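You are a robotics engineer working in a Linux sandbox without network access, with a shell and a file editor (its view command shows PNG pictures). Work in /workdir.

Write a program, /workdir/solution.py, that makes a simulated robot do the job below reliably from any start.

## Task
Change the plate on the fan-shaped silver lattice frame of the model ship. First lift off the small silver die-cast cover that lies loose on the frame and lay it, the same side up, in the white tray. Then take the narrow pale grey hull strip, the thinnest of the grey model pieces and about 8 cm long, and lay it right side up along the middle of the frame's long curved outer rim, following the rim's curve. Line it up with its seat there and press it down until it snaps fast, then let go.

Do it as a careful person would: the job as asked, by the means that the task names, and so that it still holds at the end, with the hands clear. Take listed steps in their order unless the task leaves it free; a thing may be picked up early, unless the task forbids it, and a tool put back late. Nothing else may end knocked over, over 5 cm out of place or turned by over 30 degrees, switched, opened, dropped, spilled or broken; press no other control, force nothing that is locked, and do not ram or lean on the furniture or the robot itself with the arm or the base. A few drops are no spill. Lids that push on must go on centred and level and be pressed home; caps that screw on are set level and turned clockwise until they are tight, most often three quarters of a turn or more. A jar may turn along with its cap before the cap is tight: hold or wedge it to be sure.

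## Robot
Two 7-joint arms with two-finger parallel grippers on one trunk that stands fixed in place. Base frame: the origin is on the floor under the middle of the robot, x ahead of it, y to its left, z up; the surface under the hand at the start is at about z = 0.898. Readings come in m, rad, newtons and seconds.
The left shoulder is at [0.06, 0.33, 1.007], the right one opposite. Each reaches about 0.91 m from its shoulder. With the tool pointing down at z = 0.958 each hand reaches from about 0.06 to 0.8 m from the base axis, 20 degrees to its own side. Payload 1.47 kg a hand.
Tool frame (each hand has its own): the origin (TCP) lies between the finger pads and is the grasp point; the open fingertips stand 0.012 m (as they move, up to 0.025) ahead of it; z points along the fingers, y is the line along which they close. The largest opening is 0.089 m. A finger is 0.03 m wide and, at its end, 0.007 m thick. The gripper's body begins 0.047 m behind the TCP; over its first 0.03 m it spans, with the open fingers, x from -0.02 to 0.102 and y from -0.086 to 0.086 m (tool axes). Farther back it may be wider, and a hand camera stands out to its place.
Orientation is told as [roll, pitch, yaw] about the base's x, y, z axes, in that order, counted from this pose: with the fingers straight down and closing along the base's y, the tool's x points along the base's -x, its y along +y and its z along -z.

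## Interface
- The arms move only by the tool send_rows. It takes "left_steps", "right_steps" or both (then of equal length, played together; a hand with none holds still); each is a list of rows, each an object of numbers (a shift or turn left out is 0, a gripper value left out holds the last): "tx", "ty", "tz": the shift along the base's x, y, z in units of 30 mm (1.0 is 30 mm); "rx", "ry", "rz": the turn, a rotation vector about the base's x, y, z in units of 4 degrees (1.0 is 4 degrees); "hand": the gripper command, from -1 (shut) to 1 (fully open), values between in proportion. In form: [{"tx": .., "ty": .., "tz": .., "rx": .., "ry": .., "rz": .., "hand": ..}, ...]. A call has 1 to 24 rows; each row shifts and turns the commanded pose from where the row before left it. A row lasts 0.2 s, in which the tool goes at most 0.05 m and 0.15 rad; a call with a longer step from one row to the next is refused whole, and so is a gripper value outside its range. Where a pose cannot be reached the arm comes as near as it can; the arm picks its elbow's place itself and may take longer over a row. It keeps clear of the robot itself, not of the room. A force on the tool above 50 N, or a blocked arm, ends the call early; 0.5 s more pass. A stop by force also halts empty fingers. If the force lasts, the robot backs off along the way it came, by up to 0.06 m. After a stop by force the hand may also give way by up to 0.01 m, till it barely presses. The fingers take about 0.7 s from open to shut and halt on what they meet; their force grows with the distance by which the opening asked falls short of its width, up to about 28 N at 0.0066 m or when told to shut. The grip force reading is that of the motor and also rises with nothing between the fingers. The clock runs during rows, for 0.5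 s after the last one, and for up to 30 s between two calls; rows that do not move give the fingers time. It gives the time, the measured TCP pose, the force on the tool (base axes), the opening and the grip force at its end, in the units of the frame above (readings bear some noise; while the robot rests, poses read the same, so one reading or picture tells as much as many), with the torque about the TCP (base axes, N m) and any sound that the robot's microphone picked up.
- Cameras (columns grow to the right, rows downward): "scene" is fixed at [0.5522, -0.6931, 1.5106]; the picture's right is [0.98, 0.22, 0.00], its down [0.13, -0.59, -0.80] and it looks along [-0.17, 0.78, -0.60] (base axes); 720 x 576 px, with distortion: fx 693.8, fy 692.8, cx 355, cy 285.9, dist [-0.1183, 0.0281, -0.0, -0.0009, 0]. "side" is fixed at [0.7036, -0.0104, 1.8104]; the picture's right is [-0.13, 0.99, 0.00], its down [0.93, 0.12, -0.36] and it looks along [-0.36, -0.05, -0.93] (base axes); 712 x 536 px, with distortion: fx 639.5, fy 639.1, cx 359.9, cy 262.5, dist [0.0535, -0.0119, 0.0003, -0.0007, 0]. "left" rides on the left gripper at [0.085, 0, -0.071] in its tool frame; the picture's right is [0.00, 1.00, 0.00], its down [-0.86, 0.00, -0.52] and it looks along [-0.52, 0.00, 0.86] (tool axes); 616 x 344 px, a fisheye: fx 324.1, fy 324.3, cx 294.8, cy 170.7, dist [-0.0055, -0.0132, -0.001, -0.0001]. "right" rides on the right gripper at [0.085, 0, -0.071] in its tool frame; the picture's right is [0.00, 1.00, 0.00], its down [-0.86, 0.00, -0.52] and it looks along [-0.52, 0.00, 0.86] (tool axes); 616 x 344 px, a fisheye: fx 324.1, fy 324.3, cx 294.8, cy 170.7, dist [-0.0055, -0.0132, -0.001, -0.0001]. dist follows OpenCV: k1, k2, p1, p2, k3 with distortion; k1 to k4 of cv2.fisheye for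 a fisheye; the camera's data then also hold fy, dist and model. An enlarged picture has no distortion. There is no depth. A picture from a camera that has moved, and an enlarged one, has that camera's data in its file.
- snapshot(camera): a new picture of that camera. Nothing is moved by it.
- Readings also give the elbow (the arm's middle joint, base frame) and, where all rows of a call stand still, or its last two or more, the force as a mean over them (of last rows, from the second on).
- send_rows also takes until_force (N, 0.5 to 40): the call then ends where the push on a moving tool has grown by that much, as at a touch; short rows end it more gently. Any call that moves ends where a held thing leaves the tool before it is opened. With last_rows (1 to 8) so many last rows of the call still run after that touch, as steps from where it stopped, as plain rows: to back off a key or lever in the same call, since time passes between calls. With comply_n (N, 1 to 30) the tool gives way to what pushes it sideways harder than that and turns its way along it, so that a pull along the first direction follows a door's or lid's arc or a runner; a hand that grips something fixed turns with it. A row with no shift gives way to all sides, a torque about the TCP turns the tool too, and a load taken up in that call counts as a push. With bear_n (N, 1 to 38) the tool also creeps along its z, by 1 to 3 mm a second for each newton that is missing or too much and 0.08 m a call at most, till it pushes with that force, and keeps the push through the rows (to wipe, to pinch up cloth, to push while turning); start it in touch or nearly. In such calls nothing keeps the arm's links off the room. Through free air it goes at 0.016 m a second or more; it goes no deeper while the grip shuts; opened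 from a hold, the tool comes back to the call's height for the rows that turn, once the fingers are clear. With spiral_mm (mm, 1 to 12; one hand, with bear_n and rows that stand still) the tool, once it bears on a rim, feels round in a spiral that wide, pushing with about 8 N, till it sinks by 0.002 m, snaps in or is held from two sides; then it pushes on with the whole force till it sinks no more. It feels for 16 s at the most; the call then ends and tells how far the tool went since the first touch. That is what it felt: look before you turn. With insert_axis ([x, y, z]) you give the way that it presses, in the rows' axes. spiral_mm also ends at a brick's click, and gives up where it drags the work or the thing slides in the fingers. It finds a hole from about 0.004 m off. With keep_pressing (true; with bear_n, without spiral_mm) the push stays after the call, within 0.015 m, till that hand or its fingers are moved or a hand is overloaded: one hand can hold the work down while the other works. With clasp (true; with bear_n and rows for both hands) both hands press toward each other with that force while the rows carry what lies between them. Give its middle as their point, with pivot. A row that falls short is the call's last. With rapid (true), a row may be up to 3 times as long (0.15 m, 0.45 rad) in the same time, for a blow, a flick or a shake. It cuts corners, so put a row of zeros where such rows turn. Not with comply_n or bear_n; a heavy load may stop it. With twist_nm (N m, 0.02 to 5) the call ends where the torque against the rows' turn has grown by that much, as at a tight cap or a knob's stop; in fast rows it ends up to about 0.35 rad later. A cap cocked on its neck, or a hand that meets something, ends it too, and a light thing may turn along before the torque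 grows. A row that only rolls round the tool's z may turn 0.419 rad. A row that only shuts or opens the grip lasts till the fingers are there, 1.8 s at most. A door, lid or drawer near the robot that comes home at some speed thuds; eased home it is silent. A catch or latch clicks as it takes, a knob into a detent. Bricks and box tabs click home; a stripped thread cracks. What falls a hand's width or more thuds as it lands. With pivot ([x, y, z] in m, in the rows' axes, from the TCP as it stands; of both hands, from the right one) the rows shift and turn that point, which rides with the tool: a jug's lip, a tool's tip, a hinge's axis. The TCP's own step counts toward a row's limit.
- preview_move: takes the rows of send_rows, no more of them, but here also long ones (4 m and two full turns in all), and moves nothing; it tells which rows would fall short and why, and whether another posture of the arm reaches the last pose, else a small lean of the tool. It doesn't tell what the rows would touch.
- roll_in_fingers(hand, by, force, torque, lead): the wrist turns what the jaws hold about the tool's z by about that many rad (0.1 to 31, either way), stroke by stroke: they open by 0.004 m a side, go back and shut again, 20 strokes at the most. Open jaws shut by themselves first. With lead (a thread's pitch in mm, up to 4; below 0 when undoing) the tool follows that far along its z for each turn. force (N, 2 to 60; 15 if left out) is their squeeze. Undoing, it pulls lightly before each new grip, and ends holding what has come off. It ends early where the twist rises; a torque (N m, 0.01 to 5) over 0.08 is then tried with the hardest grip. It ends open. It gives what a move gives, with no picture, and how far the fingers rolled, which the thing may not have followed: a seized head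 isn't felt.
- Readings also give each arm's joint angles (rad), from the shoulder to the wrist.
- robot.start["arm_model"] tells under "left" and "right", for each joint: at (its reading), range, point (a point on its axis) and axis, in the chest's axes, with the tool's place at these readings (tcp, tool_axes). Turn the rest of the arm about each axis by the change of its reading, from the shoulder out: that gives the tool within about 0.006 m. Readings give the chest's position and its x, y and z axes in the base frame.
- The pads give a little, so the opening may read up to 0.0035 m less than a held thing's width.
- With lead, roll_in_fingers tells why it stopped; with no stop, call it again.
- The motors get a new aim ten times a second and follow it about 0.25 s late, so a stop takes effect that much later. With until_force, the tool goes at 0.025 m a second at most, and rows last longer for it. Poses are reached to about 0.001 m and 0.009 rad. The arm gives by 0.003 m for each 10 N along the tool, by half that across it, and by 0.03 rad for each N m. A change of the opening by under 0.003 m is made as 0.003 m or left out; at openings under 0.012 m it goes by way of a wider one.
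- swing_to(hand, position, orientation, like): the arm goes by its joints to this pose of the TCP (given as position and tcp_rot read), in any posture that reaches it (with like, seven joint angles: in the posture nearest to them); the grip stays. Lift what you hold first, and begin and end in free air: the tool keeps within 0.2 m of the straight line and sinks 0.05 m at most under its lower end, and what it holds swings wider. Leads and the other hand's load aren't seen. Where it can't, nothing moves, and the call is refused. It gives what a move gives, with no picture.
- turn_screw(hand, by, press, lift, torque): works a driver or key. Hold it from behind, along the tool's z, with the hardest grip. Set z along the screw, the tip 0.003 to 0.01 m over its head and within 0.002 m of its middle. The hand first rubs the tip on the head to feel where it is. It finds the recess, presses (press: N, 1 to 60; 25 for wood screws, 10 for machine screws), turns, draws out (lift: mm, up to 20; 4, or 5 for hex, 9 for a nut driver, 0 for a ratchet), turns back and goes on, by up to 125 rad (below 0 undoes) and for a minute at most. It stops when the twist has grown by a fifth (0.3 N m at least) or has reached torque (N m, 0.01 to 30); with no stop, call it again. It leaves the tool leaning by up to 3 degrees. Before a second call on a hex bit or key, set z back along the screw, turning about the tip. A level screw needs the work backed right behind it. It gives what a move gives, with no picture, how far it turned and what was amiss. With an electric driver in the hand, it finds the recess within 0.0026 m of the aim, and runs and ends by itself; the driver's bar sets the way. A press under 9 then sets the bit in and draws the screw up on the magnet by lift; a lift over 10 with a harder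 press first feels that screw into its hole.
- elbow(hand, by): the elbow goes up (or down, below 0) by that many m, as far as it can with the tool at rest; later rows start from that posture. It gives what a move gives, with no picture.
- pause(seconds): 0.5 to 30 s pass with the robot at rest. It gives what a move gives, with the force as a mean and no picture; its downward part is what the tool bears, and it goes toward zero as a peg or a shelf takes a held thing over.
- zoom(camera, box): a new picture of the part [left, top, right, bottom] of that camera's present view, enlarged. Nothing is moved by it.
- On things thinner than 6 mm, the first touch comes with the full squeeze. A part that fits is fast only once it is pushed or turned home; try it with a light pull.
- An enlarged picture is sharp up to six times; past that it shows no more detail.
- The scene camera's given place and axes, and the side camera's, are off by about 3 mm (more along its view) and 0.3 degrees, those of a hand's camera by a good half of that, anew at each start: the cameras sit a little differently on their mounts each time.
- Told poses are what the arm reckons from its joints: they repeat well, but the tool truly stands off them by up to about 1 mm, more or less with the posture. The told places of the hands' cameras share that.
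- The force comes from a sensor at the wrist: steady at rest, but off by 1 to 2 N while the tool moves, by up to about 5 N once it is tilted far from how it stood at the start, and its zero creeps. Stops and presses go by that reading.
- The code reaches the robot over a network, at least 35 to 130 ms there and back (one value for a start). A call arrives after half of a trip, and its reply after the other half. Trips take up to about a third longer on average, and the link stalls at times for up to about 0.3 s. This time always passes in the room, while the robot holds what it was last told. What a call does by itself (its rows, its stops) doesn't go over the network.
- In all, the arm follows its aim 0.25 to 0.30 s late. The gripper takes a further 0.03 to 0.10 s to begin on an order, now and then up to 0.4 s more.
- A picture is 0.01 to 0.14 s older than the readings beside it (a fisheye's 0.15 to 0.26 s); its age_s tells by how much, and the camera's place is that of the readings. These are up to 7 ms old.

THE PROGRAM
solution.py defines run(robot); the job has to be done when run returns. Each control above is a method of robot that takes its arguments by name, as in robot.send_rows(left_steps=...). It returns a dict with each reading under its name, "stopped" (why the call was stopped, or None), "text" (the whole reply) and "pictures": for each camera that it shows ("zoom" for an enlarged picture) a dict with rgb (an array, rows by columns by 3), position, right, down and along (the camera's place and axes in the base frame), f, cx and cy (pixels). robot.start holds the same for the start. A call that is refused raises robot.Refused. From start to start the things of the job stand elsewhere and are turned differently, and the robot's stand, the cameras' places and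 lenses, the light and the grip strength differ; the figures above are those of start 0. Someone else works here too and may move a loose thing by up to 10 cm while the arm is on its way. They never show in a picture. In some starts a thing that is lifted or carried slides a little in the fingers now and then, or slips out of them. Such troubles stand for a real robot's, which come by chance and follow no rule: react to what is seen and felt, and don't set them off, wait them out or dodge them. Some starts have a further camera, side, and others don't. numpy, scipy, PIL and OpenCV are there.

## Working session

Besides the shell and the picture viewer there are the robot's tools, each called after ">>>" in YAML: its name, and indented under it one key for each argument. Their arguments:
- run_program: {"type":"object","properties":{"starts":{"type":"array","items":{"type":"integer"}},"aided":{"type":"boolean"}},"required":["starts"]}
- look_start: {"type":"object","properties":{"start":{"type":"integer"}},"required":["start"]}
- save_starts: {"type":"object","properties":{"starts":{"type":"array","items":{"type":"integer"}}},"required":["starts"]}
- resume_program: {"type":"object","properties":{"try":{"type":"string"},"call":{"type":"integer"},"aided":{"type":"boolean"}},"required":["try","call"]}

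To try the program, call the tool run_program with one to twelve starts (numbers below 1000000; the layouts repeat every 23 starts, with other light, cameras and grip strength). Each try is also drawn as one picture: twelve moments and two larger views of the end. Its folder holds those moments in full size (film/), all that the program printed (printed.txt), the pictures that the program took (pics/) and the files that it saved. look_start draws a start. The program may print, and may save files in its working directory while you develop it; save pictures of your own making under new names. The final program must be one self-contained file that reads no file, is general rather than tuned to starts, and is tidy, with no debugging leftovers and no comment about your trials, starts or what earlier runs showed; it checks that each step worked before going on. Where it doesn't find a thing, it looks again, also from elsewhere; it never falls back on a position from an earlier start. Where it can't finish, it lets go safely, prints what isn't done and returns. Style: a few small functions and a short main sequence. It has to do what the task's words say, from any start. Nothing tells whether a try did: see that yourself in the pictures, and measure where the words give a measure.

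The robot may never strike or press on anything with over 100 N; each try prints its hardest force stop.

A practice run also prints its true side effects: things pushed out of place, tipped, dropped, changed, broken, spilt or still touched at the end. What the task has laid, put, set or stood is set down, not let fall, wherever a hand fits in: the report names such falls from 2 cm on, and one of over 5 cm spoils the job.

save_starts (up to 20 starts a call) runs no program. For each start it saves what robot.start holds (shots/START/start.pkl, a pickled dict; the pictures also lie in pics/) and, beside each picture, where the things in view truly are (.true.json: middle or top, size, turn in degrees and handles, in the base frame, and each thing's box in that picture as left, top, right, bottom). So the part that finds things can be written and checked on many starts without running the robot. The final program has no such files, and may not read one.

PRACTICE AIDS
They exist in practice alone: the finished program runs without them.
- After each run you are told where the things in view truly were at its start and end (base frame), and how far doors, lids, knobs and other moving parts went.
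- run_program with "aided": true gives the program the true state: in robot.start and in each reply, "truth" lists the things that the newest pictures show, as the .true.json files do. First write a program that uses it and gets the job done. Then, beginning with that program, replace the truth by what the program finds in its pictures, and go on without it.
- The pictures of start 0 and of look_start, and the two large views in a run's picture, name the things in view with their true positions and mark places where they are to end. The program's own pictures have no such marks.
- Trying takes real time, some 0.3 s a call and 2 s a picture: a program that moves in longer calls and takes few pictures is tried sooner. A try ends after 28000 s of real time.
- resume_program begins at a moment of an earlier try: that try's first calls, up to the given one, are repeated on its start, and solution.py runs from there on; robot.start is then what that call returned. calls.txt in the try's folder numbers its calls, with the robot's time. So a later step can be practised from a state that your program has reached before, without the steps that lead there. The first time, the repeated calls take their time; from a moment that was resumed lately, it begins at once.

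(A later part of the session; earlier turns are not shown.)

```bash
cd /workdir; python3 dev/rounds.py 085_start95 085_start79 085_start1 085_start104 085_start106 085_start107; wc src/*.py
```

```text
085_start95 
60 R (449,148,1|-90,0) z-0 op9.5 LOST 4s 
81 R (463,137,1|-93,178) z-0 op9.2 3s 
101 R (452,138,1|-96,0) z-0 op9.5 LOST 5s 
129 R (504,-14,8|-112,25) z11 op5.9 EMPTY 1s drag 
178 R (518,-21,7|-121,24) z11 op5.9 EMPTY 1s drag 
226 R (512,-15,7|-130,166) z10 op7.2 1s drag 
272 R (515,-16,7|-118,165) z11 op5.9 EMPTY 2s drag Not done: snapping the strip onto the rim (it is not seen to sit fast in its seat). 
end (520,-12,7|-108,97)
085_start79 LOST 
70 L (399,198,1|-90,0) z0 op9.6 LOST 10s 
95 L (512,-52,12|-87,0) z9 op9.6 15s 
140 L (414,196,1|-92,0) z-0 op9.6 LOST 6s 
161 L (473,-54,10|-90,178) z10 op6.7 1s thud drag Not done: snapping the strip onto the rim (the strip is nowhere to be seen). 
end (473,-52,10|-88,176)
085_start1 
49 L (449,198,1|-90,0) z-1 op9.5 LOST 7s 
73 L (538,-61,8|-108,165) z8 op9.2 14s 
119 L (455,176,1|-92,178) z-1 op9.2 12s 
134 LP (456,31,11|114,175) z4 op8.2 LOST 7s 
155 L (465,208,1|102,178) z-0 op9.2 LOST 5s 
176 L (473,149,1|122,178) z-1 op9.2 9s 
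189 LP (450,30,10|114,177) z5 op8.2 LOST 10s 
253 L (455,206,1|-69,178) z-1 op9.2 12s 
267 LP (455,33,10|113,177) z5 op8.2 10s 
287 L (454,185,1|-92,0) z-1 op9.5 11s snap 
end (568,-50,11|-88,0)
085_start104 LOST 
74 R (349,98,1|-90,0) z1 op9.6 12s snap 
end (474,-152,11|-90,0)
085_start106 
49 L (449,148,1|-90,0) z-0 op9.5 LOST 6s 
70 L (452,-84,7|-131,11) z9 op8.5 LOST 4s 
91 L (462,-84,9|-121,10) z9 op8.5 LOST 13s 
114 L (452,180,1|-91,0) z-1 op9.5 13s snap 
end (484,-101,11|-90,0)
085_start107 
54 L (349,148,1|-90,0) z-0 op9.7 11s snap 
end (374,-101,11|-90,0)
  291  1991 14818 src/a_vision.py
  223  1230 10399 src/b_arm.py
  352  2057 15589 src/c_task.py
  866  5278 40806 src/main.py
 1732 10556 81612 total
```

```bash
cd /workdir; cat src/c_task.py
```

```text
# ---------------------------------------------------------------- the cover

def spot_cover(bench, arm, tray, place, height, aside=(0, 0)):
    """Looks down on a place from this height. Returns the cover's pose near it, or None."""
    arm.hover(shifted(*aside) @ place, height)
    return find_cover(bench.look(arm.side), bench.confirm(arm.side, TRAY, tray)[0], place)


def locate_cover(bench, arm, tray, place):
    """Looks for the cover from over a place and, failing that, from round about it."""
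    arm.rise(TABLE_Z + 0.085)
    arm.open(FULL_OPENING)
    for aside in ((0, 0), (0.08, 0), (-0.08, 0), (0, 0.08), (0, -0.08)):
        cover = spot_cover(bench, arm, tray, place, 0.16, aside)
        if cover is not None:
            return cover
    raise Unfinished("the cover is nowhere to be seen")


def lies_in_tray(cover, tray):
    ends = np.array([(cover @ shifted(y=end))[:3, 3] for end in (-40 * MM, 40 * MM)])
    return inside_tray(tray, ends).min() > 6 * MM


def pick_cover(bench, arm, tray, cover):
    """Checks the cover's place from close by and grips it by its long sides, over the frame's bars if that will do.

    If it lies on the table so near the frame that a finger can't get down, it is drawn away for the next attempt.
    """
    arm.open(42 * MM)
    cover = spot_cover(bench, arm, tray, arm.grip_pose(cover), 0.09)
    if cover is None:
        raise Missed
    hand = arm.leaning(at_height(arm.grip_pose(cover), TABLE_Z + TRAY.height + FINGER_LENGTH + 4 * MM))
    arm.move(at_height(hand, hand[2, 3] + 20 * MM))
    for floor in (FRAME.height, -10 * MM):
        arm.touch_down(hand, tips_z=TABLE_Z + floor)
        arm.rise(arm.z + 3.5 * MM)
        if arm.grip(COVER_WIDTH, 7 * MM):
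            return
        arm.open(42 * MM)
    if FRAME.height < arm.tips[2] - TABLE_Z < TRAY.height:
        arm.drag(cover, (tray - cover)[:3, 3])
    raise Missed


def lay_in_tray(bench, arm, tray):
    """Carries the cover low up to the tray, takes it over the wall end first and sets it on the floor.

    If the tray has gone meanwhile, it puts the cover back.
    """
    low, high, way = arm.z + 14 * MM, max(arm.z + 25 * MM, OVER_TRAY_Z), (arm.pose - tray)[:3, 3]
    clear = (TRAY.polygons[0].max(axis=0) + 54 * MM) / np.abs(way[:2] @ tray[:2, :2])
    end_first = arm.grip_pose(tray if clear.argmin() else tray @ QUARTER_TURN)
    if clear.min() < 1:
        arm.rise(low, 7 * MM)
        arm.move(arm.leaning(at_height(shifted(*way * clear.min()) @ end_first, low)), 20 * MM)
    arm.rise(high, 8 * MM)
    arm.move(arm.leaning(at_height(end_first, high)), 25 * MM)
    tray, there = bench.confirm(arm.side, TRAY, tray)
    if not there:
        return arm.set_down(arm.taken_at)
    arm.touch_down(arm.leaning(at_height(arm.grip_pose(tray), high)), 40 * MM)
    arm.let_go()


def move_cover(bench):
    place = bench.locate(FRAME) @ shifted(x=-0.07)
    for _ in range(12):
        tray = bench.locate(TRAY)
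        arm = bench.nearer_arm(place, tray)
        cover = locate_cover(bench, arm, tray, arm.grip_pose(place))
        if lies_in_tray(cover, tray):
            return
        try:
            pick_cover(bench, arm, tray, cover)
            lay_in_tray(bench, arm, tray)
        except Missed:
            arm.let_go()
        place = arm.pose @ QUARTER_TURN
    raise Unfinished("it kept getting away from the fingers")


# ---------------------------------------------------------------- the strip

def spot_strip(bench, camera, place, reach, margin=0.0):
    """Takes a closer look round a place. Returns the strip's pose and outline within reach of it, or None."""
    for view, needed in strip_views(bench.zoom(camera, place)):
        found, score = best(((level(pose), shape), score) for shape in (STRIP, UPTURNED)
                            for pose, score in candidates(view, shape, place[:2, 3], 0.075, tilt=0.1)
                            if distance(pose, place) < reach)
        if score > needed + margin:
            return found
    return None


def bars_from(strip, frame):
    """Points along the frame's edges, across and along the strip from its middle."""
    return (FRAME.points @ frame[:3, :3].T + frame[:3, 3] - (strip @ MIDDLE)[:3, 3]) @ strip[:3, :2]


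def search_table(bench, last):
    """The strip's pose if it lies alone on the bare table, or None.

    Standing on its edge it can't be told by its outline; then it will do that two cameras show a line there.
    """
    lines = sorted(((line, camera) for camera in bench.cameras for line in lone_lines(bench.look(camera))),
                   key=lambda pair: distance(pair[0], last))
    for line, camera in lines:
        if found := spot_strip(bench, camera, line, 25 * MM, margin=0.1):
            return found[0]
    return next((a for a, _ in lines if sum(distance(a, b) < 20 * MM for b, _ in lines) > 1), None)


def search_frame(bench, frame, last):
    """The strip's pose if it lies on or by the frame, or None. Far from its last place it has to show more clearly."""
    for centre, radius, margin in ((last, 0.15, 0.0), (frame @ shifted(x=-0.08), 0.22, 0.1)):
        places = [(needed - score, place, camera) for camera in bench.cameras
                  for view, needed in strip_views(bench.look(camera))
                  for place, score in candidates(view, STRIP, centre[:2, 3], radius)
                  if np.any(np.all(np.abs(bars_from(place, frame)) < (40 * MM, 70 * MM), axis=1))]
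        for _, place, camera in sorted(places, key=lambda entry: entry[0])[:6]:
            if found := spot_strip(bench, camera, place, 50 * MM, margin):
                return found[0]
    return None


def search_strip(bench, frame, last):
    """Searches the bare table and the frame only, so that no hand is led among the other things."""
    strip = search_table(bench, last)
    return search_frame(bench, frame, last) if strip is None else strip


def find_again(bench, arm, frame, home):
    """Finds the strip after a hand left it. Out of sight, it may hang from a fingertip, so these dab the table."""
    last = arm.pose
    if (strip := search_strip(bench, frame, last)) is not None:
        return strip
    arm.open(24 * MM)
    with suppress(Missed):
        arm.touch_down(at_height(arm.grip_pose(home), TABLE_Z + FINGER_LENGTH + 25 * MM), 20 * MM)
    arm.let_go()
    frame = bench.locate(FRAME)
    return bench.locate(STRIP, lambda: search_strip(bench, frame, last))


def topple(arm, strip, bars):
    """Fells the strip where it stands on its edge: the shut fingertips brush it from the side away from the frame."""
    away = -np.sign(min(bars, key=np.linalg.norm)[0])
    arm.open(0)
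    for aside, height in ((22, 25), (22, 6), (0, 6), (0, 60)):
        hand = arm.grip_pose(strip @ shifted(x=away * aside * MM))
        arm.move(at_height(hand, TABLE_Z + FINGER_LENGTH + height * MM), 8 * MM)


def inspect_strip(bench, arm, strip, frame):
    """Checks the strip's place from close by. Returns its pose, its outline and the bars round it."""
    hand = arm.grip_pose(strip, yaw_of(frame) - yaw_of(strip))
    arm.open(24 * MM)
    for height in (0.058, 0.11):
        arm.hover(hand, height)
        if found := spot_strip(bench, arm.side, strip, 25 * MM):
            return *found, bars_from(found[0], bench.confirm(arm.side, FRAME, frame)[0])
    for line in lone_lines(bench.look(arm.side)):
        if distance(line, strip) < 25 * MM:
            topple(arm, line, bars_from(line, frame))
    raise Missed


def free_spots(bars):
    """The places along the strip at which the fingers can reach the table."""
    return [along for along in GRIP_SPOTS if np.abs(bars - (0, along)).max(axis=1).min() > 19 * MM]


def pick_strip(arm, strip, bars, turn):
    """Grips the strip by its long edges: deep between the bars, or else just over the bar that it rests on."""
    free, under = free_spots(bars), [y for x, y in bars if abs(x) < 5 * MM and abs(y) < 37 * MM]
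    raised = np.clip(2 * np.median(under or [0]), -27 * MM, 27 * MM)
    spot = strip @ MIDDLE @ shifted(y=min(free, key=abs, default=raised))
    floor = FRAME.height if under and not free else -10 * MM
    if len(free) < len(GRIP_SPOTS):
        arm.open(19 * MM)
    arm.touch_down(at_height(arm.grip_pose(spot, turn), TABLE_Z + FINGER_LENGTH + 20 * MM), tips_z=TABLE_Z + floor)
    arm.send([{"tz": -0.6 * MM / 0.03}])
    if not arm.grip(STRIP_WIDTH, 3.7 * MM):
        raise Missed


def lift_strip(arm, unloaded):
    """Raises the gripped strip a little and feels whether it comes up alone."""
    arm.rise(arm.z + 19 * MM, 4 * MM)
    if arm.load > unloaded + 1.7:
        raise Unfinished("the frame comes up with it")


def drag_strip(arm, strip, bars):
    """Draws the strip away from a bar that it lies along."""
    away = -np.sign(sum(x for x, y in bars if abs(x) < 20 * MM and abs(y) < 25 * MM) or 1)
    arm.drag(strip @ MIDDLE @ shifted(x=away * 4.5 * MM), away * strip[:3, 0])


def pitched(place, along, height, degrees):
    """The hand's pose, pitched with its camera up, with the fingers' lower corner so many mm along and over a place."""
    corner = at_height(place, TABLE_Z + height * MM) @ shifted(x=along * MM)
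    return corner @ turned((0, np.radians(degrees), 0)) @ shifted(x=-15 * MM, z=FINGER_LENGTH)


def prop_on_spoke(arm, frame, side, held):
    """Props the upturned strip on the frame's outermost spoke on one side, its pointed end jutting out and up.

    Returns its place, with x pointing to that end.
    """
    between = frame @ shifted(x=-RADII[-1] * MM) @ turned((0, 0, side * np.radians(22.5))) @ shifted(x=180 * MM)
    rest = level(between @ turned((0, 0, side * np.pi / 2)) @ shifted(x=14 * MM))
    arm.set_down(pose_at(rest[:3, 3], yaw_of(rest) - np.pi / 2 - yaw_of(held)))
    return rest


def turn_over(arm, rest, place):
    """Takes the resting strip deep between the fingers, swings it end over end and draws it flat at a place."""
    arm.park()
    arm.open(20 * MM)
    arm.move(pitched(rest, 22, 60, 66))
    arm.move(pitched(rest, 22, 5, 66), 8 * MM)
    if not arm.grip(8.5 * MM, 3 * MM):
        raise Missed
    arm.move(pitched(rest, 22, 15, 66), 4 * MM)
    arm.move(pitched(place, 30, 15, 66), 20 * MM)
    swing = [(30, 15 - a / 7 + 64 * np.sin(np.radians(a)), 66 - a) for a in range(8, 113, 8)]
    draw = [*np.linspace(swing[-1], (-25, 24, -28), 9)[1:], (-27, 21, -28), (-30, 17, -28)]
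    arm.follow([pitched(place, *way) for way in swing + draw])
    arm.let_go()


def sight_seat(bench, arm, frame, held):
    """Holds the strip over a dark cell beside its seat, and measures it and the seat's holes in one picture.

    Returns the frame's pose and the hand's pose that puts the pegs over the holes, or None twice.
    """
    for _ in range(4):
        view = level(frame @ shifted(x=-31 * MM) @ SEAT @ np.linalg.inv(held))
        arm.move(at_height(view, CARRY_Z), 20 * MM)
        seen, there = bench.confirm(arm.side, FRAME, frame)
        if there and distance(seen, frame) < 6 * MM:
            picture = bench.zoom(arm.side, arm.pose @ held)
            holes, holes_share = fit(picture, HOLES, level(seen) @ SEAT, 2 * MM, lift=2 * MM)
            over_holes = arm.z - arm.taken_at[2, 3] + STRIP.height - HOLES.height
            strip, strip_share = fit(picture, STRIP, at_height(arm.pose @ held, holes[2, 3] + over_holes), 6 * MM)
            if holes_share > 0.6 and strip_share > 0.4:
                return seen, level(holes @ np.linalg.inv(strip) @ arm.pose)
        frame = seen if there else bench.search(FRAME)
        if frame is None:
            break
    return None, None


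def strip_on_seat(bench, arm, frame):
    """Whether the hand's camera shows the strip lying where its seat is."""
    frame, _ = fit(bench.look(arm.side), FRAME, frame, 12 * MM, lift=2 * MM, tilt=0.005)
    seat = frame @ SEAT @ shifted(z=1.5 * MM)
    strip, share = fit(bench.zoom(arm.side, seat), STRIP, seat, 2 * MM)
    return share > 0.3 and distance(strip, seat) < 3 * MM


def work_in(arm):
    """Presses ever harder till it snaps, easing the work to and fro so that the pegs find the holes' middle."""
    touched, inward = arm.tips, (arm.shoulder - arm.pose[:3, 3])[:2] / arm.stretch(arm.pose)
    for force in (12, 18, 25, 32):
        for way in (inward, -inward):
            tx, ty = way * 1.2 * MM / 0.03
            for _ in range(force // 2):
                if arm.send([{"tx": tx, "ty": ty}, {}, {}], bear_n=force) or arm.snapped:
                    return
                if (arm.tips - touched)[:2] @ way > 1 * MM:
                    break


def press_home(arm, above):
    """Presses on the strip with the shut fingertips, and clears the camera's view again."""
    arm.open(0)
    arm.touch_down(above, 15 * MM, TABLE_Z + 5 * MM)
    work_in(arm)
    arm.rise(TABLE_Z + 0.085)
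    arm.open(24 * MM)


def seat_strip(bench, arm, frame, held):
    """Lays the held strip with its pegs in their holes and presses it home. Tells whether it sits fast."""
    frame, goal = sight_seat(bench, arm, frame, held)
    if goal is None:
        arm.set_down(arm.taken_at)
        return False
    above = at_height(goal, arm.taken_at[2, 3] + HOLES.height + 6 * MM)
    arm.touch_down(above, tips_z=TABLE_Z + 5 * MM)
    arm.let_go()
    presses = 0
    while (in_place := strip_on_seat(bench, arm, frame)) and not arm.snapped and presses < 4:
        press_home(arm, above)
        presses += 1
    return in_place and arm.snapped


def mount_strip(bench):
    """Each round takes the strip as it lies: back from the frame to the table, over if upturned, else to its seat."""
    frame, arm, gripped = bench.locate(FRAME), None, True
    strip = home = bench.locate(STRIP, lambda: search_strip(bench, frame, frame))
    for _ in range(40):
        if arm:
            strip, frame = find_again(bench, arm, frame, home), bench.locate(FRAME)
        arm = bench.nearer_arm(strip, frame, home)
        try:
            strip, shape, bars = inspect_strip(bench, arm, strip, frame)
            room = len(free_spots(bars)) / len(GRIP_SPOTS)
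            if room == 0 and not gripped:
                drag_strip(arm, strip, bars)
                gripped = True
                continue
            gripped, unloaded = False, arm.load
            pick_strip(arm, strip, bars, yaw_of(frame) - yaw_of(strip))
            gripped, held, deep = True, np.linalg.inv(arm.pose) @ strip, arm.tips[2] < TABLE_Z + 2 * MM
            lift_strip(arm, unloaded)
            if room < 1 or not deep:
                arm.set_down(arm.grip_pose(home))
            elif shape is UPTURNED:
                side = np.sign((home - frame)[:3, 3] @ frame[:3, 1])
                rest = prop_on_spoke(arm, frame, side, held)
                arm = bench.nearer_arm(home)
                turn_over(arm, rest, pose_at(home[:3, 3], yaw_of(frame) + side * np.pi / 2))
            elif seat_strip(bench, arm, frame, held):
                return
        except Missed:
            arm.let_go()
            arm.open(FULL_OPENING)
            arm.hover(level(arm.pose), 0.12)
        if arm.snapped:
            break
    raise Unfinished("it is not seen to sit fast in its seat")


def run(robot):
    bench = Bench(robot)
    steps = [(move_cover, "laying the cover in the tray"), (mount_strip, "snapping the strip onto the rim")]
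    try:
        while steps:
            steps[0][0](bench)
            steps.pop(0)
    except (Unfinished, robot.Refused) as trouble:
        print(f"Not done: {' and '.join(name for _, name in steps)} ({trouble}).")
    for arm in bench.arms:
        arm.park()
```

```bash
cd /workdir; cat src/b_arm.py; cat src/a_vision.py
```

```text
# ---------------------------------------------------------------- the robot

class Unfinished(Exception):
    """The job can't be carried on."""


class Missed(Exception):
    """The hand didn't get to the thing, doesn't have it, or no longer has it."""


class Arm:
    """One arm. Its pose is the TCP's, counted from the fingers pointing down and closing along y."""

    def __init__(self, robot, side, pictures):
        self.robot, self.side, self.pictures, self.reply = robot, side, pictures, robot.start
        self.sign = 1 if side == "left" else -1
        self.mid_yaw = 2.4 * self.sign
        self.shoulder = np.add(robot.start["chest position"], robot.start["arm_model"][side]["point"][0])
        self.heard, self.holding, self.taken_at = "", False, None

    @property
    def pose(self):
        pose = pose_at(self.reply[f"{self.side}_position"])
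        pose[:3, :3] = Rotation.from_euler("xyz", self.reply[f"{self.side}_tcp_rot"]).as_matrix()
        return pose

    @property
    def z(self):
        return self.pose[2, 3]

    @property
    def tips(self):
        return (self.pose @ shifted(z=-FINGER_LENGTH))[:3, 3]

    @property
    def opening(self):
        return self.reply[f"{self.side}_opening"]

    @property
    def load(self):
        return -self.reply[f"{self.side}_contact_force"][2]

    @property
    def snapped(self):
        """Whether a snap was heard, and no pop of the part coming off again after it."""
        return self.heard.rfind("snap") > self.heard.rfind("pop")

    def stretch(self, pose):
        return np.linalg.norm(pose[:2, 3] - self.shoulder[:2])

    def grip_pose(self, pose, turn=0.0):
        """The upright pose that grips a thing across its width and leaves the wrist room for a later turn."""
        def effort(yaw):
            yaw = wrap(yaw, self.mid_yaw)
            strain = max(abs(yaw - self.mid_yaw), abs(wrap(yaw + turn - self.mid_yaw)))
            return abs(yaw - wrap(yaw_of(self.pose), self.mid_yaw)) + 10 * (strain > 2.8)
        return pose_at(pose[:3, 3], min(yaw_of(pose) + np.pi / 2, yaw_of(pose) - np.pi / 2, key=effort))

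    def leaning(self, pose, spare=0.0):
        """Tips an upright pose about the fingertips, as far as the arm needs to get there with reach to spare."""
        outward = np.append(pose[:2, 3] - self.shoulder[:2], 0) / self.stretch(pose)
        lean = np.clip((self.stretch(pose) + spare - UPRIGHT_REACH) / 0.24, 0, 0.45)
        tips = pose @ shifted(z=-FINGER_LENGTH) @ turned(lean * np.cross(outward, (0, 0, 1)) @ pose[:3, :3])
        return shifted(z=40 * MM * lean) @ tips @ shifted(z=FINGER_LENGTH)

    def send(self, rows, **options):
        self.pictures.clear()
        rows = [{key: float(value) for key, value in row.items()} for row in rows]
        self.reply = self.robot.send_rows(**{f"{self.side}_steps": rows}, **options)
        self.heard += str(self.reply.get("heard", ""))
        stopped = self.reply["stopped"]
        if self.holding and (self.reply[f"{self.side}_grip_force"] < 4 or "left the tool" in str(stopped)):
            raise Missed
        return stopped

    def open(self, width):
        self.holding = False
        self.send([{"hand": min(2 * width / FULL_OPENING - 1, 1)}])

    def grip(self, width, squeeze):
        """Shuts on a thing of this width and tells whether it has it. If so, moves raise Missed once it is lost."""
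        self.open(width - squeeze)
        self.holding, self.taken_at = abs(self.opening - width) < 2 * MM, self.pose
        return self.holding

    def follow(self, poses, **options):
        """Goes through these poses, with one row for each, unless it is stopped."""
        rows = []
        for a, b in zip([self.pose, *poses], poses):
            turn = Rotation.from_matrix(b[:3, :3] @ a[:3, :3].T).as_rotvec(degrees=True)
            rows.append(dict(zip(("tx", "ty", "tz", "rx", "ry", "rz"), [*(b - a)[:3, 3] / 0.03, *turn / 4])))
        for first in range(0, len(rows), 24):
            if self.send(rows[first:first + 24], **options):
                return

    def move(self, target, step=40 * MM):
        """Goes straight to a pose, turning the wrist within its range. Tells whether it got there."""
        ends = self.pose, target
        yaws = [wrap(yaw_of(end), self.mid_yaw) for end in ends]
        leans = [Rotation.from_matrix((end @ turned((0, 0, -yaw)))[:3, :3]).as_rotvec()
                 for end, yaw in zip(ends, yaws)]
        places = [end[:3, 3] for end in ends]
        angle = abs(yaws[1] - yaws[0]) + np.linalg.norm(leans[1] - leans[0])
        count = 2 + int(max(np.linalg.norm(places[1] - places[0]) / step, angle / 0.14))
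        path = zip(*(np.linspace(*pair, count)[1:] for pair in (places, leans, yaws)))
        self.follow([shifted(*place) @ turned(lean) @ turned((0, 0, yaw)) for place, lean, yaw in path])
        return np.all(np.abs(self.pose - target) < (0.04, 0.04, 0.04, 5 * MM))

    def rise(self, z, step=40 * MM):
        """Goes straight up to this height; after a press, the first move only takes the load off."""
        for _ in range(3):
            if self.z < z - 1.5 * MM:
                self.move(at_height(self.pose, z), step)

    def hover(self, pose, height):
        """Goes to where the hand's camera looks at an upright pose's place, the TCP this far over the table.

        If its posture keeps it from getting there, it sets out afresh from its parking place.
        """
        self.rise(TABLE_Z + 0.07)
        low = self.leaning(at_height(pose, TABLE_Z + FINGER_LENGTH), spare=0.4 * (height - 0.05))
        view = low @ shifted(z=height - FINGER_LENGTH)
        if not self.move(view):
            self.park()
            self.move(view)

    def touch_down(self, above, step=10 * MM, tips_z=TABLE_Z - 10 * MM):
        """Goes to a pose and sinks till it meets something, twice over to be sure, or till the tips are at tips_z."""
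        if not self.move(above, step):
            raise Missed
        last = np.inf
        while last - self.z > 0.7 * MM and self.z > tips_z + FINGER_LENGTH + 0.7 * MM:
            last, drop = self.z, min(self.z - FINGER_LENGTH - tips_z, 24 * MM)
            count = int(np.ceil(0.99 * drop / MM))
            self.send([{"tz": -drop / count / 0.03}] * count, until_force=2.5)

    def let_go(self):
        """Opens the fingers a little and draws them straight up."""
        self.open(self.opening + 9 * MM)
        self.rise(self.z + 15 * MM, 5 * MM)
        self.rise(TABLE_Z + 0.085)

    def set_down(self, hand):
        """Carries what it holds to over this pose of the hand, and sets it down there."""
        self.rise(self.taken_at[2, 3] + 19 * MM, 4 * MM)
        self.touch_down(at_height(hand, self.z), 20 * MM)
        self.let_go()

    def drag(self, spot, way):
        """Draws a flat thing 18 mm along the table, with the shut fingertips on this spot of its back."""
        self.open(0)
        self.touch_down(at_height(self.grip_pose(spot), TABLE_Z + FINGER_LENGTH + 20 * MM))
        tx, ty = way[:2] / np.linalg.norm(way[:2]) * 2 * MM / 0.03
        self.send([{}] * 6 + [{"tx": tx, "ty": ty}] * 9, bear_n=6)
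        self.rise(TABLE_Z + 0.1)

    def park(self):
        """Goes out of the way and back to its first posture, after setting down anything that it still holds."""
        if self.holding:
            self.holding = False
            self.touch_down(self.pose)
            self.let_go()
        home = pose_at((0.33, 0.45 * self.sign, TABLE_Z + 0.27))
        if distance(self.pose, home) > 0.01:
            self.rise(TABLE_Z + 0.085)
            self.move(home)
            with suppress(self.robot.Refused):
                self.reply = self.robot.swing_to(hand=self.side, position=home[:3, 3].tolist(), orientation=[0, 0, 0],
                                                 like=self.robot.start[f"{self.side}_joint angles"])


class Bench:
    """The two arms and the cameras, and the ways of finding things with them."""

    def __init__(self, robot):
        self.robot, self.pictures = robot, dict(robot.start["pictures"])
        self.cameras = list(self.pictures)
        self.arms = [Arm(robot, side, self.pictures) for side in ("left", "right")]

    def look(self, camera):
        """The camera's present picture; it is taken anew after any move."""
        if camera not in self.pictures:
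            self.pictures[camera] = self.robot.snapshot(camera=camera)["pictures"][camera]
        return self.pictures[camera]

    def zoom(self, camera, pose):
        """An enlarged picture of the 12 cm round a place."""
        view = self.look(camera)
        half = min(0.062 * view["f"] / np.linalg.norm(pose[:3, 3] - view["position"]), 130) * np.array([1, 0.5])
        centre = np.clip(project(view, pose[:3, 3]), half, view["rgb"].shape[1::-1] - half)
        box = [int(edge) for edge in (*centre - half, *centre + half)]
        return self.robot.zoom(camera=camera, box=box)["pictures"]["zoom"]

    def nearer_arm(self, *poses):
        """The arm that best reaches all of these poses; the other one is moved out of its way."""
        near, far = sorted(self.arms, key=lambda arm: max(map(arm.stretch, poses)))
        far.park()
        return near

    def confirm(self, camera, shape, pose):
        """A known pose as this camera now shows it, and whether it does show the shape there."""
        seen, share = fit(self.look(camera), shape, pose, 20 * MM, lift=4 * MM, tilt=0.005)
        return (seen, True) if share > 0.4 else (pose, False)

    def search(self, shape):
        """The shape's pose from the camera that shows it best, or None."""
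        pose, score = best(found for camera in self.cameras for found in candidates(self.look(camera), shape))
        return level(pose) if score > 0.65 else None

    def locate(self, shape, search=None):
        """Searches for the shape, if need be again with the arms out of the way and from other places."""
        search, places = search or (lambda: self.search(shape)), [None, *LOOKOUTS]
        while (pose := search()) is None:
            if not places:
                raise Unfinished(f"the {shape.name} is nowhere to be seen")
            for arm in self.arms:
                arm.park()
            if place := places.pop(0):
                view = pose_at((*place, TABLE_Z + 0.22))
                self.nearer_arm(view).move(view)
        return pose
"""Moves the die-cast cover from the ship frame into the tray, then snaps the hull strip onto the rim.

Lengths are in metres and angles in radians, except for the outlines, which are in millimetres.
A pose is a 4 x 4 matrix in the base frame; the origin of each thing lies on its top face.
"""
from contextlib import suppress

import cv2
import numpy as np
from scipy.ndimage import gaussian_filter1d, map_coordinates, maximum_filter
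from scipy.spatial.transform import Rotation

MM = 0.001
TABLE_Z = 0.898
WORK_CENTRE, WORK_RADIUS = (0.5, 0.0), 0.45
LOOKOUTS = (0.4, 0.05), (0.55, -0.1), (0.4, 0.25), (0.3, -0.15)      # where a hand goes to search from
FULL_OPENING = 0.0887
FINGER_LENGTH = 0.025        # from the TCP to the tips of nearly shut fingers
CARRY_Z = TABLE_Z + 0.044    # the TCP's height at which the held strip clears the frame and its screws
OVER_TRAY_Z = TABLE_Z + 0.061    # and that at which the held cover clears the tray's walls
COVER_WIDTH, STRIP_WIDTH = 25.3 * MM, 9.7 * MM      # as the fingers read them
UPRIGHT_REACH = 0.675        # from the shoulder, with the fingers straight down


# ---------------------------------------------------------------- poses

def shifted(x=0.0, y=0.0, z=0.0):
    pose = np.eye(4)
    pose[:3, 3] = x, y, z
    return pose


def turned(rotation_vector):
    pose = np.eye(4)
    pose[:3, :3] = Rotation.from_rotvec(rotation_vector).as_matrix()
    return pose


def pose_at(position, yaw=0.0):
    return shifted(*position) @ turned((0, 0, yaw))


def at_height(pose, z):
    return shifted(z=z - pose[2, 3]) @ pose


def yaw_of(pose):
    return np.arctan2(pose[1, 0], pose[0, 0])


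def wrap(angle, around=0.0):
    return (angle - around + np.pi) % (2 * np.pi) - np.pi + around


def distance(a, b):
    """The horizontal distance between two poses."""
    return np.linalg.norm(a[:2, 3] - b[:2, 3])


def level(pose):
    return pose_at(pose[:3, 3], yaw_of(pose))


QUARTER_TURN, HALF_TURN = turned((0, 0, np.pi / 2)), turned((0, 0, np.pi))


# ---------------------------------------------------------------- shapes

class Shape:
    """A thing's top face: counter-clockwise polygons, and points with outward normals along their edges.

    All in millimetres: its height over the table, the cell size at which it is searched for,
    the spacing of the points, and the width of its edges.
    """

    def __init__(self, name, polygons, height, cell, spacing, edge):
        self.name, self.height, self.cell, self.edge = name, height * MM, cell * MM, edge * MM
        polygons = [np.array(p, np.float32) for p in polygons]
        edges = []
        for polygon in polygons:
            for a, b in zip(polygon, np.roll(polygon, -1, axis=0)):
                count = max(1, round(np.linalg.norm(b - a) / spacing))
                normal = np.array([b[1] - a[1], a[0] - b[0]]) / np.linalg.norm(b - a)
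                for share in (np.arange(count) + 0.5) / count:
                    point = a + share * (b - a)
                    outside = tuple(map(float, point + 3 * normal))
                    if all(cv2.pointPolygonTest(p, outside, True) < -2.5 for p in polygons if p is not polygon):
                        edges.append([*point * MM, 0, *normal, 0])
        self.points, self.normals = np.hsplit(np.array(edges), 2)
        self.polygons = [p * MM for p in polygons]


RADII = 114.4, 169.1, 224.0, 278.8       # of the frame's arcs


def bar(a, b, width):
    side = np.array([b[1] - a[1], a[0] - b[0]]) / np.linalg.norm(b - a) * width / 2
    return [a + side, b + side, b - side, a - side]


def lattice():
    """The frame's spokes and arcs; the origin is the middle of the outer rim, x points outward."""
    def node(radius, degrees):
        return radius * np.array([np.cos(np.radians(degrees)), np.sin(np.radians(degrees))]) - (RADII[-1], 0)

    spokes = [bar(node(RADII[0], a), node(RADII[-1], a), 7.5) for a in range(-30, 31, 15)]
    return spokes + [bar(node(r, a), node(r, a + 10), width)
                     for r, width in zip(RADII, (6.4, 6.5, 6.8, 6.9)) for a in range(-30, 30, 10)]


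FRAME = Shape("frame", lattice(), height=9, cell=3, spacing=3, edge=1)
TRAY = Shape("tray", [[(60, -72), (60, 72), (52, 80), (-52, 80), (-60, 72), (-60, -72), (-52, -80), (52, -80)]],
             height=22, cell=4, spacing=4, edge=4)
COVER = Shape("cover", [[(-12.5, -40), (6.5, -38), (12.5, -20), (12.5, 20), (6.5, 38), (-12.5, 40)]],
              height=16, cell=1.5, spacing=1.5, edge=2.5)
STRIP = Shape("strip", [[(3.7, -40.25), (3.43, -30.6), (3.18, -22.6), (2.95, -12.7), (2.83, -2.7), (2.76, 7.2),
                         (2.64, 17.2), (2.49, 25.1), (2.29, 33.85), (-5.54, 31.65), (-5.87, 26.1), (-6.2, 21.1),
                         (-6.53, 15.2), (-6.72, 9.2), (-6.8, 3.2), (-6.8, -2.7), (-6.69, -8.7), (-6.39, -14.7),
                         (-5.93, -19.7), (-5.26, -24.6), (-4.51, -29.6), (-3.73, -34.6)]],
              height=3.3, cell=1.5, spacing=0.7, edge=1)
UPTURNED = Shape("strip", [STRIP.polygons[0][::-1] * (1, -1) / MM], height=2.5, cell=1.5, spacing=0.7, edge=1)
MIDDLE = shifted(x=-2 * MM)              # from the strip's origin to halfway between its long edges
GRIP_SPOTS = np.arange(-24, 25, 3) * MM  # along the strip
HOLES = Shape("seat", [[(1.7 * np.cos(a), y - 1.7 * np.sin(a)) for a in np.radians(range(0, 360, 15))]
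                       for y in (-15, 15)], height=11, cell=0.3, spacing=1, edge=0.4)
SEAT = shifted(-2.5 * MM, 1.9 * MM, 1.5 * MM)       # from the frame to the middle between the holes for the pegs


# ---------------------------------------------------------------- seeing

def project(picture, points):
    """The pixels (column, row) at which points of the base frame appear."""
    rays = (points - picture["position"]) @ np.array([picture[k] for k in ("right", "down", "along")]).T
    a, b = np.moveaxis(rays[..., :2] / np.maximum(rays[..., 2:], 1e-6), -1, 0)
    k, r2 = picture.get("dist"), a * a + b * b
    if picture.get("model") == "fisheye":
        angle = np.arctan(np.sqrt(r2))
        scale = angle * np.polyval([*k[::-1], 1], angle ** 2) / np.sqrt(r2 + 1e-18)
        a, b = a * scale, b * scale
    elif k is not None:
        scale = np.polyval([k[4], k[1], k[0], 1], np.minimum(r2, 2))
        a, b = (a * scale + 2 * k[2] * a * b + k[3] * (r2 + 2 * a * a),
                b * scale + 2 * k[3] * a * b + k[2] * (r2 + 2 * b * b))
    return np.stack([picture["cx"] + picture["f"] * a, picture["cy"] + picture.get("fy", picture["f"]) * b], -1)


def brightness(picture, points):
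    """The grey values at which points of the base frame appear; NaN outside the picture."""
    if "grey" not in picture:
        picture["grey"] = picture["rgb"].mean(axis=2)
    pixels = project(picture, points)
    return map_coordinates(picture["grey"], [pixels[..., 1], pixels[..., 0]], order=1, cval=np.nan)


def strip_views(picture):
    """Two ways of seeing the strip, each with the score that it must reach.

    On the bare table it is simply bright; among the frame's bars only its greenish tint tells it apart.
    """
    rgb = cv2.GaussianBlur(np.float32(picture["rgb"]), (0, 0), 1)
    tint, grey = rgb @ np.float32((-0.58, 1, -0.42)), rgb.mean(axis=2)
    tint = (tint - grey * np.median(tint / (grey + 5))) * (rgb.max(axis=2) < 250)
    return (picture, 0.75), ({**picture, "grey": np.clip(20 + 10 * tint, 0, 150)}, 0.55)


def edge_offsets(picture, points, normals, reach, blur):
    """How far along each normal the picture turns from bright to dark, and where it does so clearly."""
    steps = np.linspace(-reach, reach, 41)
    step, row = steps[1] - steps[0], np.arange(len(points))
    profiles = brightness(picture, points[:, None] + steps[:, None] * normals[:, None])
    seen, profiles = np.isfinite(profiles).all(axis=1), np.nan_to_num(profiles)
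    slopes = -gaussian_filter1d(profiles, max(1.2, blur / step), axis=1, order=1, mode="nearest")
    peak = slopes[:, 1:-1].argmax(axis=1) + 1
    before, at, after = (slopes[row, peak + i] for i in (-1, 0, 1))
    offsets = steps[peak] + step * np.clip(0.5 * (before - after) / (before - 2 * at + after - 1e-9), -1, 1)
    inner, outer = (profiles[row, np.clip(peak + i, 0, 40)] for i in (-8, 8))
    return offsets, seen & (inner - outer > 4 + 0.1 * inner), seen


def fit(picture, shape, guess, reach, lift=0.01 * MM, tilt=1e-4):
    """Fits the shape's outline to the picture's edges within reach of a guessed pose.

    lift and tilt tell how unsure the guess's height and slope are. Returns the pose and the share
    of the outline in view that lies on edges.
    """
    pose, moved = guess.copy(), np.zeros(6)
    prior = np.diag(1 / np.array([0.05, 0.05, lift, tilt, tilt, 1.0]) ** 2)
    pixel = np.linalg.norm(guess[:3, 3] - picture["position"]) / picture["f"]
    finest = max(shape.edge, 2.5 * pixel)
    for span in np.geomspace(max(reach, finest), finest, 7):
        arms, normals, up = shape.points @ pose[:3, :3].T, shape.normals @ pose[:3, :3].T, pose[:3, 2]
        offsets, clear, seen = edge_offsets(picture, arms + pose[:3, 3], normals, span, 0.7 * pixel)
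        rays = arms + pose[:3, 3] - picture["position"]
        gains = normals - np.outer((normals * rays).sum(axis=1) / (rays @ up), up)
        jacobian, change = np.hstack([gains, np.cross(arms, gains)]), np.zeros(6)
        for tolerance in np.geomspace(span, span / 7, 8):
            weights = clear / (1 + ((offsets - jacobian @ change) / tolerance) ** 2) / (0.5 * span) ** 2
            change = np.linalg.solve(jacobian.T * weights @ jacobian + prior,
                                     jacobian.T @ (weights * offsets) - prior @ moved)
        moved += change
        pose[:3, 3] += change[:3]
        pose[:3, :3] = Rotation.from_rotvec(change[3:]).as_matrix() @ pose[:3, :3]
    on_edge = clear & (np.abs(offsets - jacobian @ change) < 0.3 * finest)
    return pose, on_edge.sum() / max(seen.sum(), 0.5 * len(seen))


def top_view(picture, z, centre, radius, cell):
    """A level grid of points round centre, and the grey values there; what is out of view counts as dark."""
    axis = np.arange(-radius, radius, cell)
    grid = np.stack(np.broadcast_arrays(centre[0] + axis, centre[1] + axis[:, None], z), axis=-1)
    view = brightness(picture, grid)
    return grid, np.float32(np.nan_to_num(view, nan=np.percentile(picture["grey"], 25)))


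def best_matches(grid, shape, match):
    """Tries the shape's silhouette at all turns; match scores it at all places. Returns four poses with scores."""
    top, top_yaw = np.zeros((2, *grid.shape[:2]))
    for yaw in np.radians(np.arange(0, 360, 4)):
        corners = [p @ turned((0, 0, yaw))[:2, :2].T / shape.cell for p in shape.polygons]
        low = np.floor(np.vstack(corners).min(axis=0)).astype(int) - 4
        size = np.ceil(np.vstack(corners).max(axis=0)).astype(int) + 5 - low
        silhouette = np.zeros(4 * size[::-1], np.uint8)
        for polygon in corners:
            cv2.fillPoly(silhouette, [np.round(4 * (polygon - low) + 1.5).astype(np.int32)], 255)
        scores = match(np.float32(cv2.resize(silhouette, tuple(size), interpolation=cv2.INTER_AREA)))
        scores = cv2.warpAffine(scores, np.c_[np.eye(2), -low], top.shape)
        top_yaw[scores > top], top = yaw, np.maximum(top, scores)
    peaks = np.argwhere((top == maximum_filter(top, 11)) & (top > 0.3))
    peaks = sorted(map(tuple, peaks), key=lambda peak: -top[peak])[:4]
    return [(pose_at(grid[peak], top_yaw[peak]), top[peak]) for peak in peaks]


def candidates(picture, shape, centre=WORK_CENTRE, radius=WORK_RADIUS, tilt=0.005):
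    """Yields likely poses of a bright shape that lies on the table, each with a score from 0 to 1."""
    grid, view = top_view(picture, TABLE_Z + shape.height, centre, radius, shape.cell)
    view += 3 * (np.indices(view.shape).sum(axis=0) % 2)        # keeps blank areas from matching
    for guess, likeness in best_matches(grid, shape, lambda s: cv2.matchTemplate(view, s, cv2.TM_CCOEFF_NORMED)):
        pose, share = best(fit(picture, shape, start, 3 * shape.cell, lift=3 * MM, tilt=tilt)
                           for start in (guess, guess @ HALF_TURN))
        yield pose, share * likeness ** 0.5


def best(scored):
    """The pose with the highest score, and that score."""
    return max(scored, key=lambda pair: pair[1], default=(None, 0.0))


def morph(image, operation, size):
    return cv2.morphologyEx(image, operation, cv2.getStructuringElement(cv2.MORPH_ELLIPSE, (size, size)))


def lone_lines(picture):
    """Yields the poses of thin bright things of the strip's length that have only bare table round them."""
    grid, view = top_view(picture, TABLE_Z + STRIP.height, WORK_CENTRE, WORK_RADIUS, MM)
    view = np.log(cv2.GaussianBlur(view, (0, 0), 1) + 10)
    edges, ridges = morph(view, cv2.MORPH_GRADIENT, 5) > 0.25, morph(view, cv2.MORPH_TOPHAT, 17) > 0.4
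    count, patches = cv2.connectedComponents(morph(np.uint8(edges), cv2.MORPH_DILATE, 15))
    for patch in (patches == number for number in range(1, count)):
        (x, y), size, degrees = cv2.minAreaRect(np.float32(grid[patch & edges][:, :2]))
        if 66 * MM < max(size) < 95 * MM and min(size) < 25 * MM and (patch & ridges).sum() > 200:
            yield pose_at((x, y, TABLE_Z + STRIP.height), np.radians(degrees + 90 * np.argmin(size)))


def inside_tray(tray, points):
    """How far points lie inside the tray's outline."""
    return (TRAY.polygons[0].max(axis=0) - np.abs((points - tray[:3, 3]) @ tray[:3, :2])).min(axis=-1)


def find_cover(picture, tray, place):
    """The cover's pose near a place, or None.

    Outside the tray it is a bright patch wider than the frame's bars; inside, only its dark outline shows.
    """
    grid, view = top_view(picture, TABLE_Z + COVER.height, place[:2, 3], 0.17, COVER.cell)
    view, depth = np.log(view + 10), inside_tray(tray, grid)
    dark = np.percentile(view, 25)
    patches = morph(np.where(depth < -2 * MM, view, dark), cv2.MORPH_OPEN, 7)
    edges = (morph(patches, cv2.MORPH_GRADIENT, 3) / 0.3 * (depth < -4 * MM)
             + morph(cv2.GaussianBlur(view, (0, 0), 0.6), cv2.MORPH_BLACKHAT, 5) / 0.05 * (depth > 11 * MM))
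    edges = morph(np.minimum(edges, 1) ** 2, cv2.MORPH_DILATE, 3)
    not_cover = np.maximum(edges, (patches < dark + 0.25) & (depth < -4 * MM))

    def match(silhouette):
        body = np.float32(silhouette > 127)
        rim, core = body - morph(body, cv2.MORPH_ERODE, 3), morph(body, cv2.MORPH_ERODE, 9)
        return (cv2.matchTemplate(edges, rim / rim.sum(), cv2.TM_CCORR)
                - cv2.matchTemplate(not_cover, core / core.sum(), cv2.TM_CCORR))

    pose, score = best((pose, score - 20 * distance(pose, place) ** 2)
                       for pose, score in best_matches(grid, COVER, match))
    return pose if score > 0.5 else None
```

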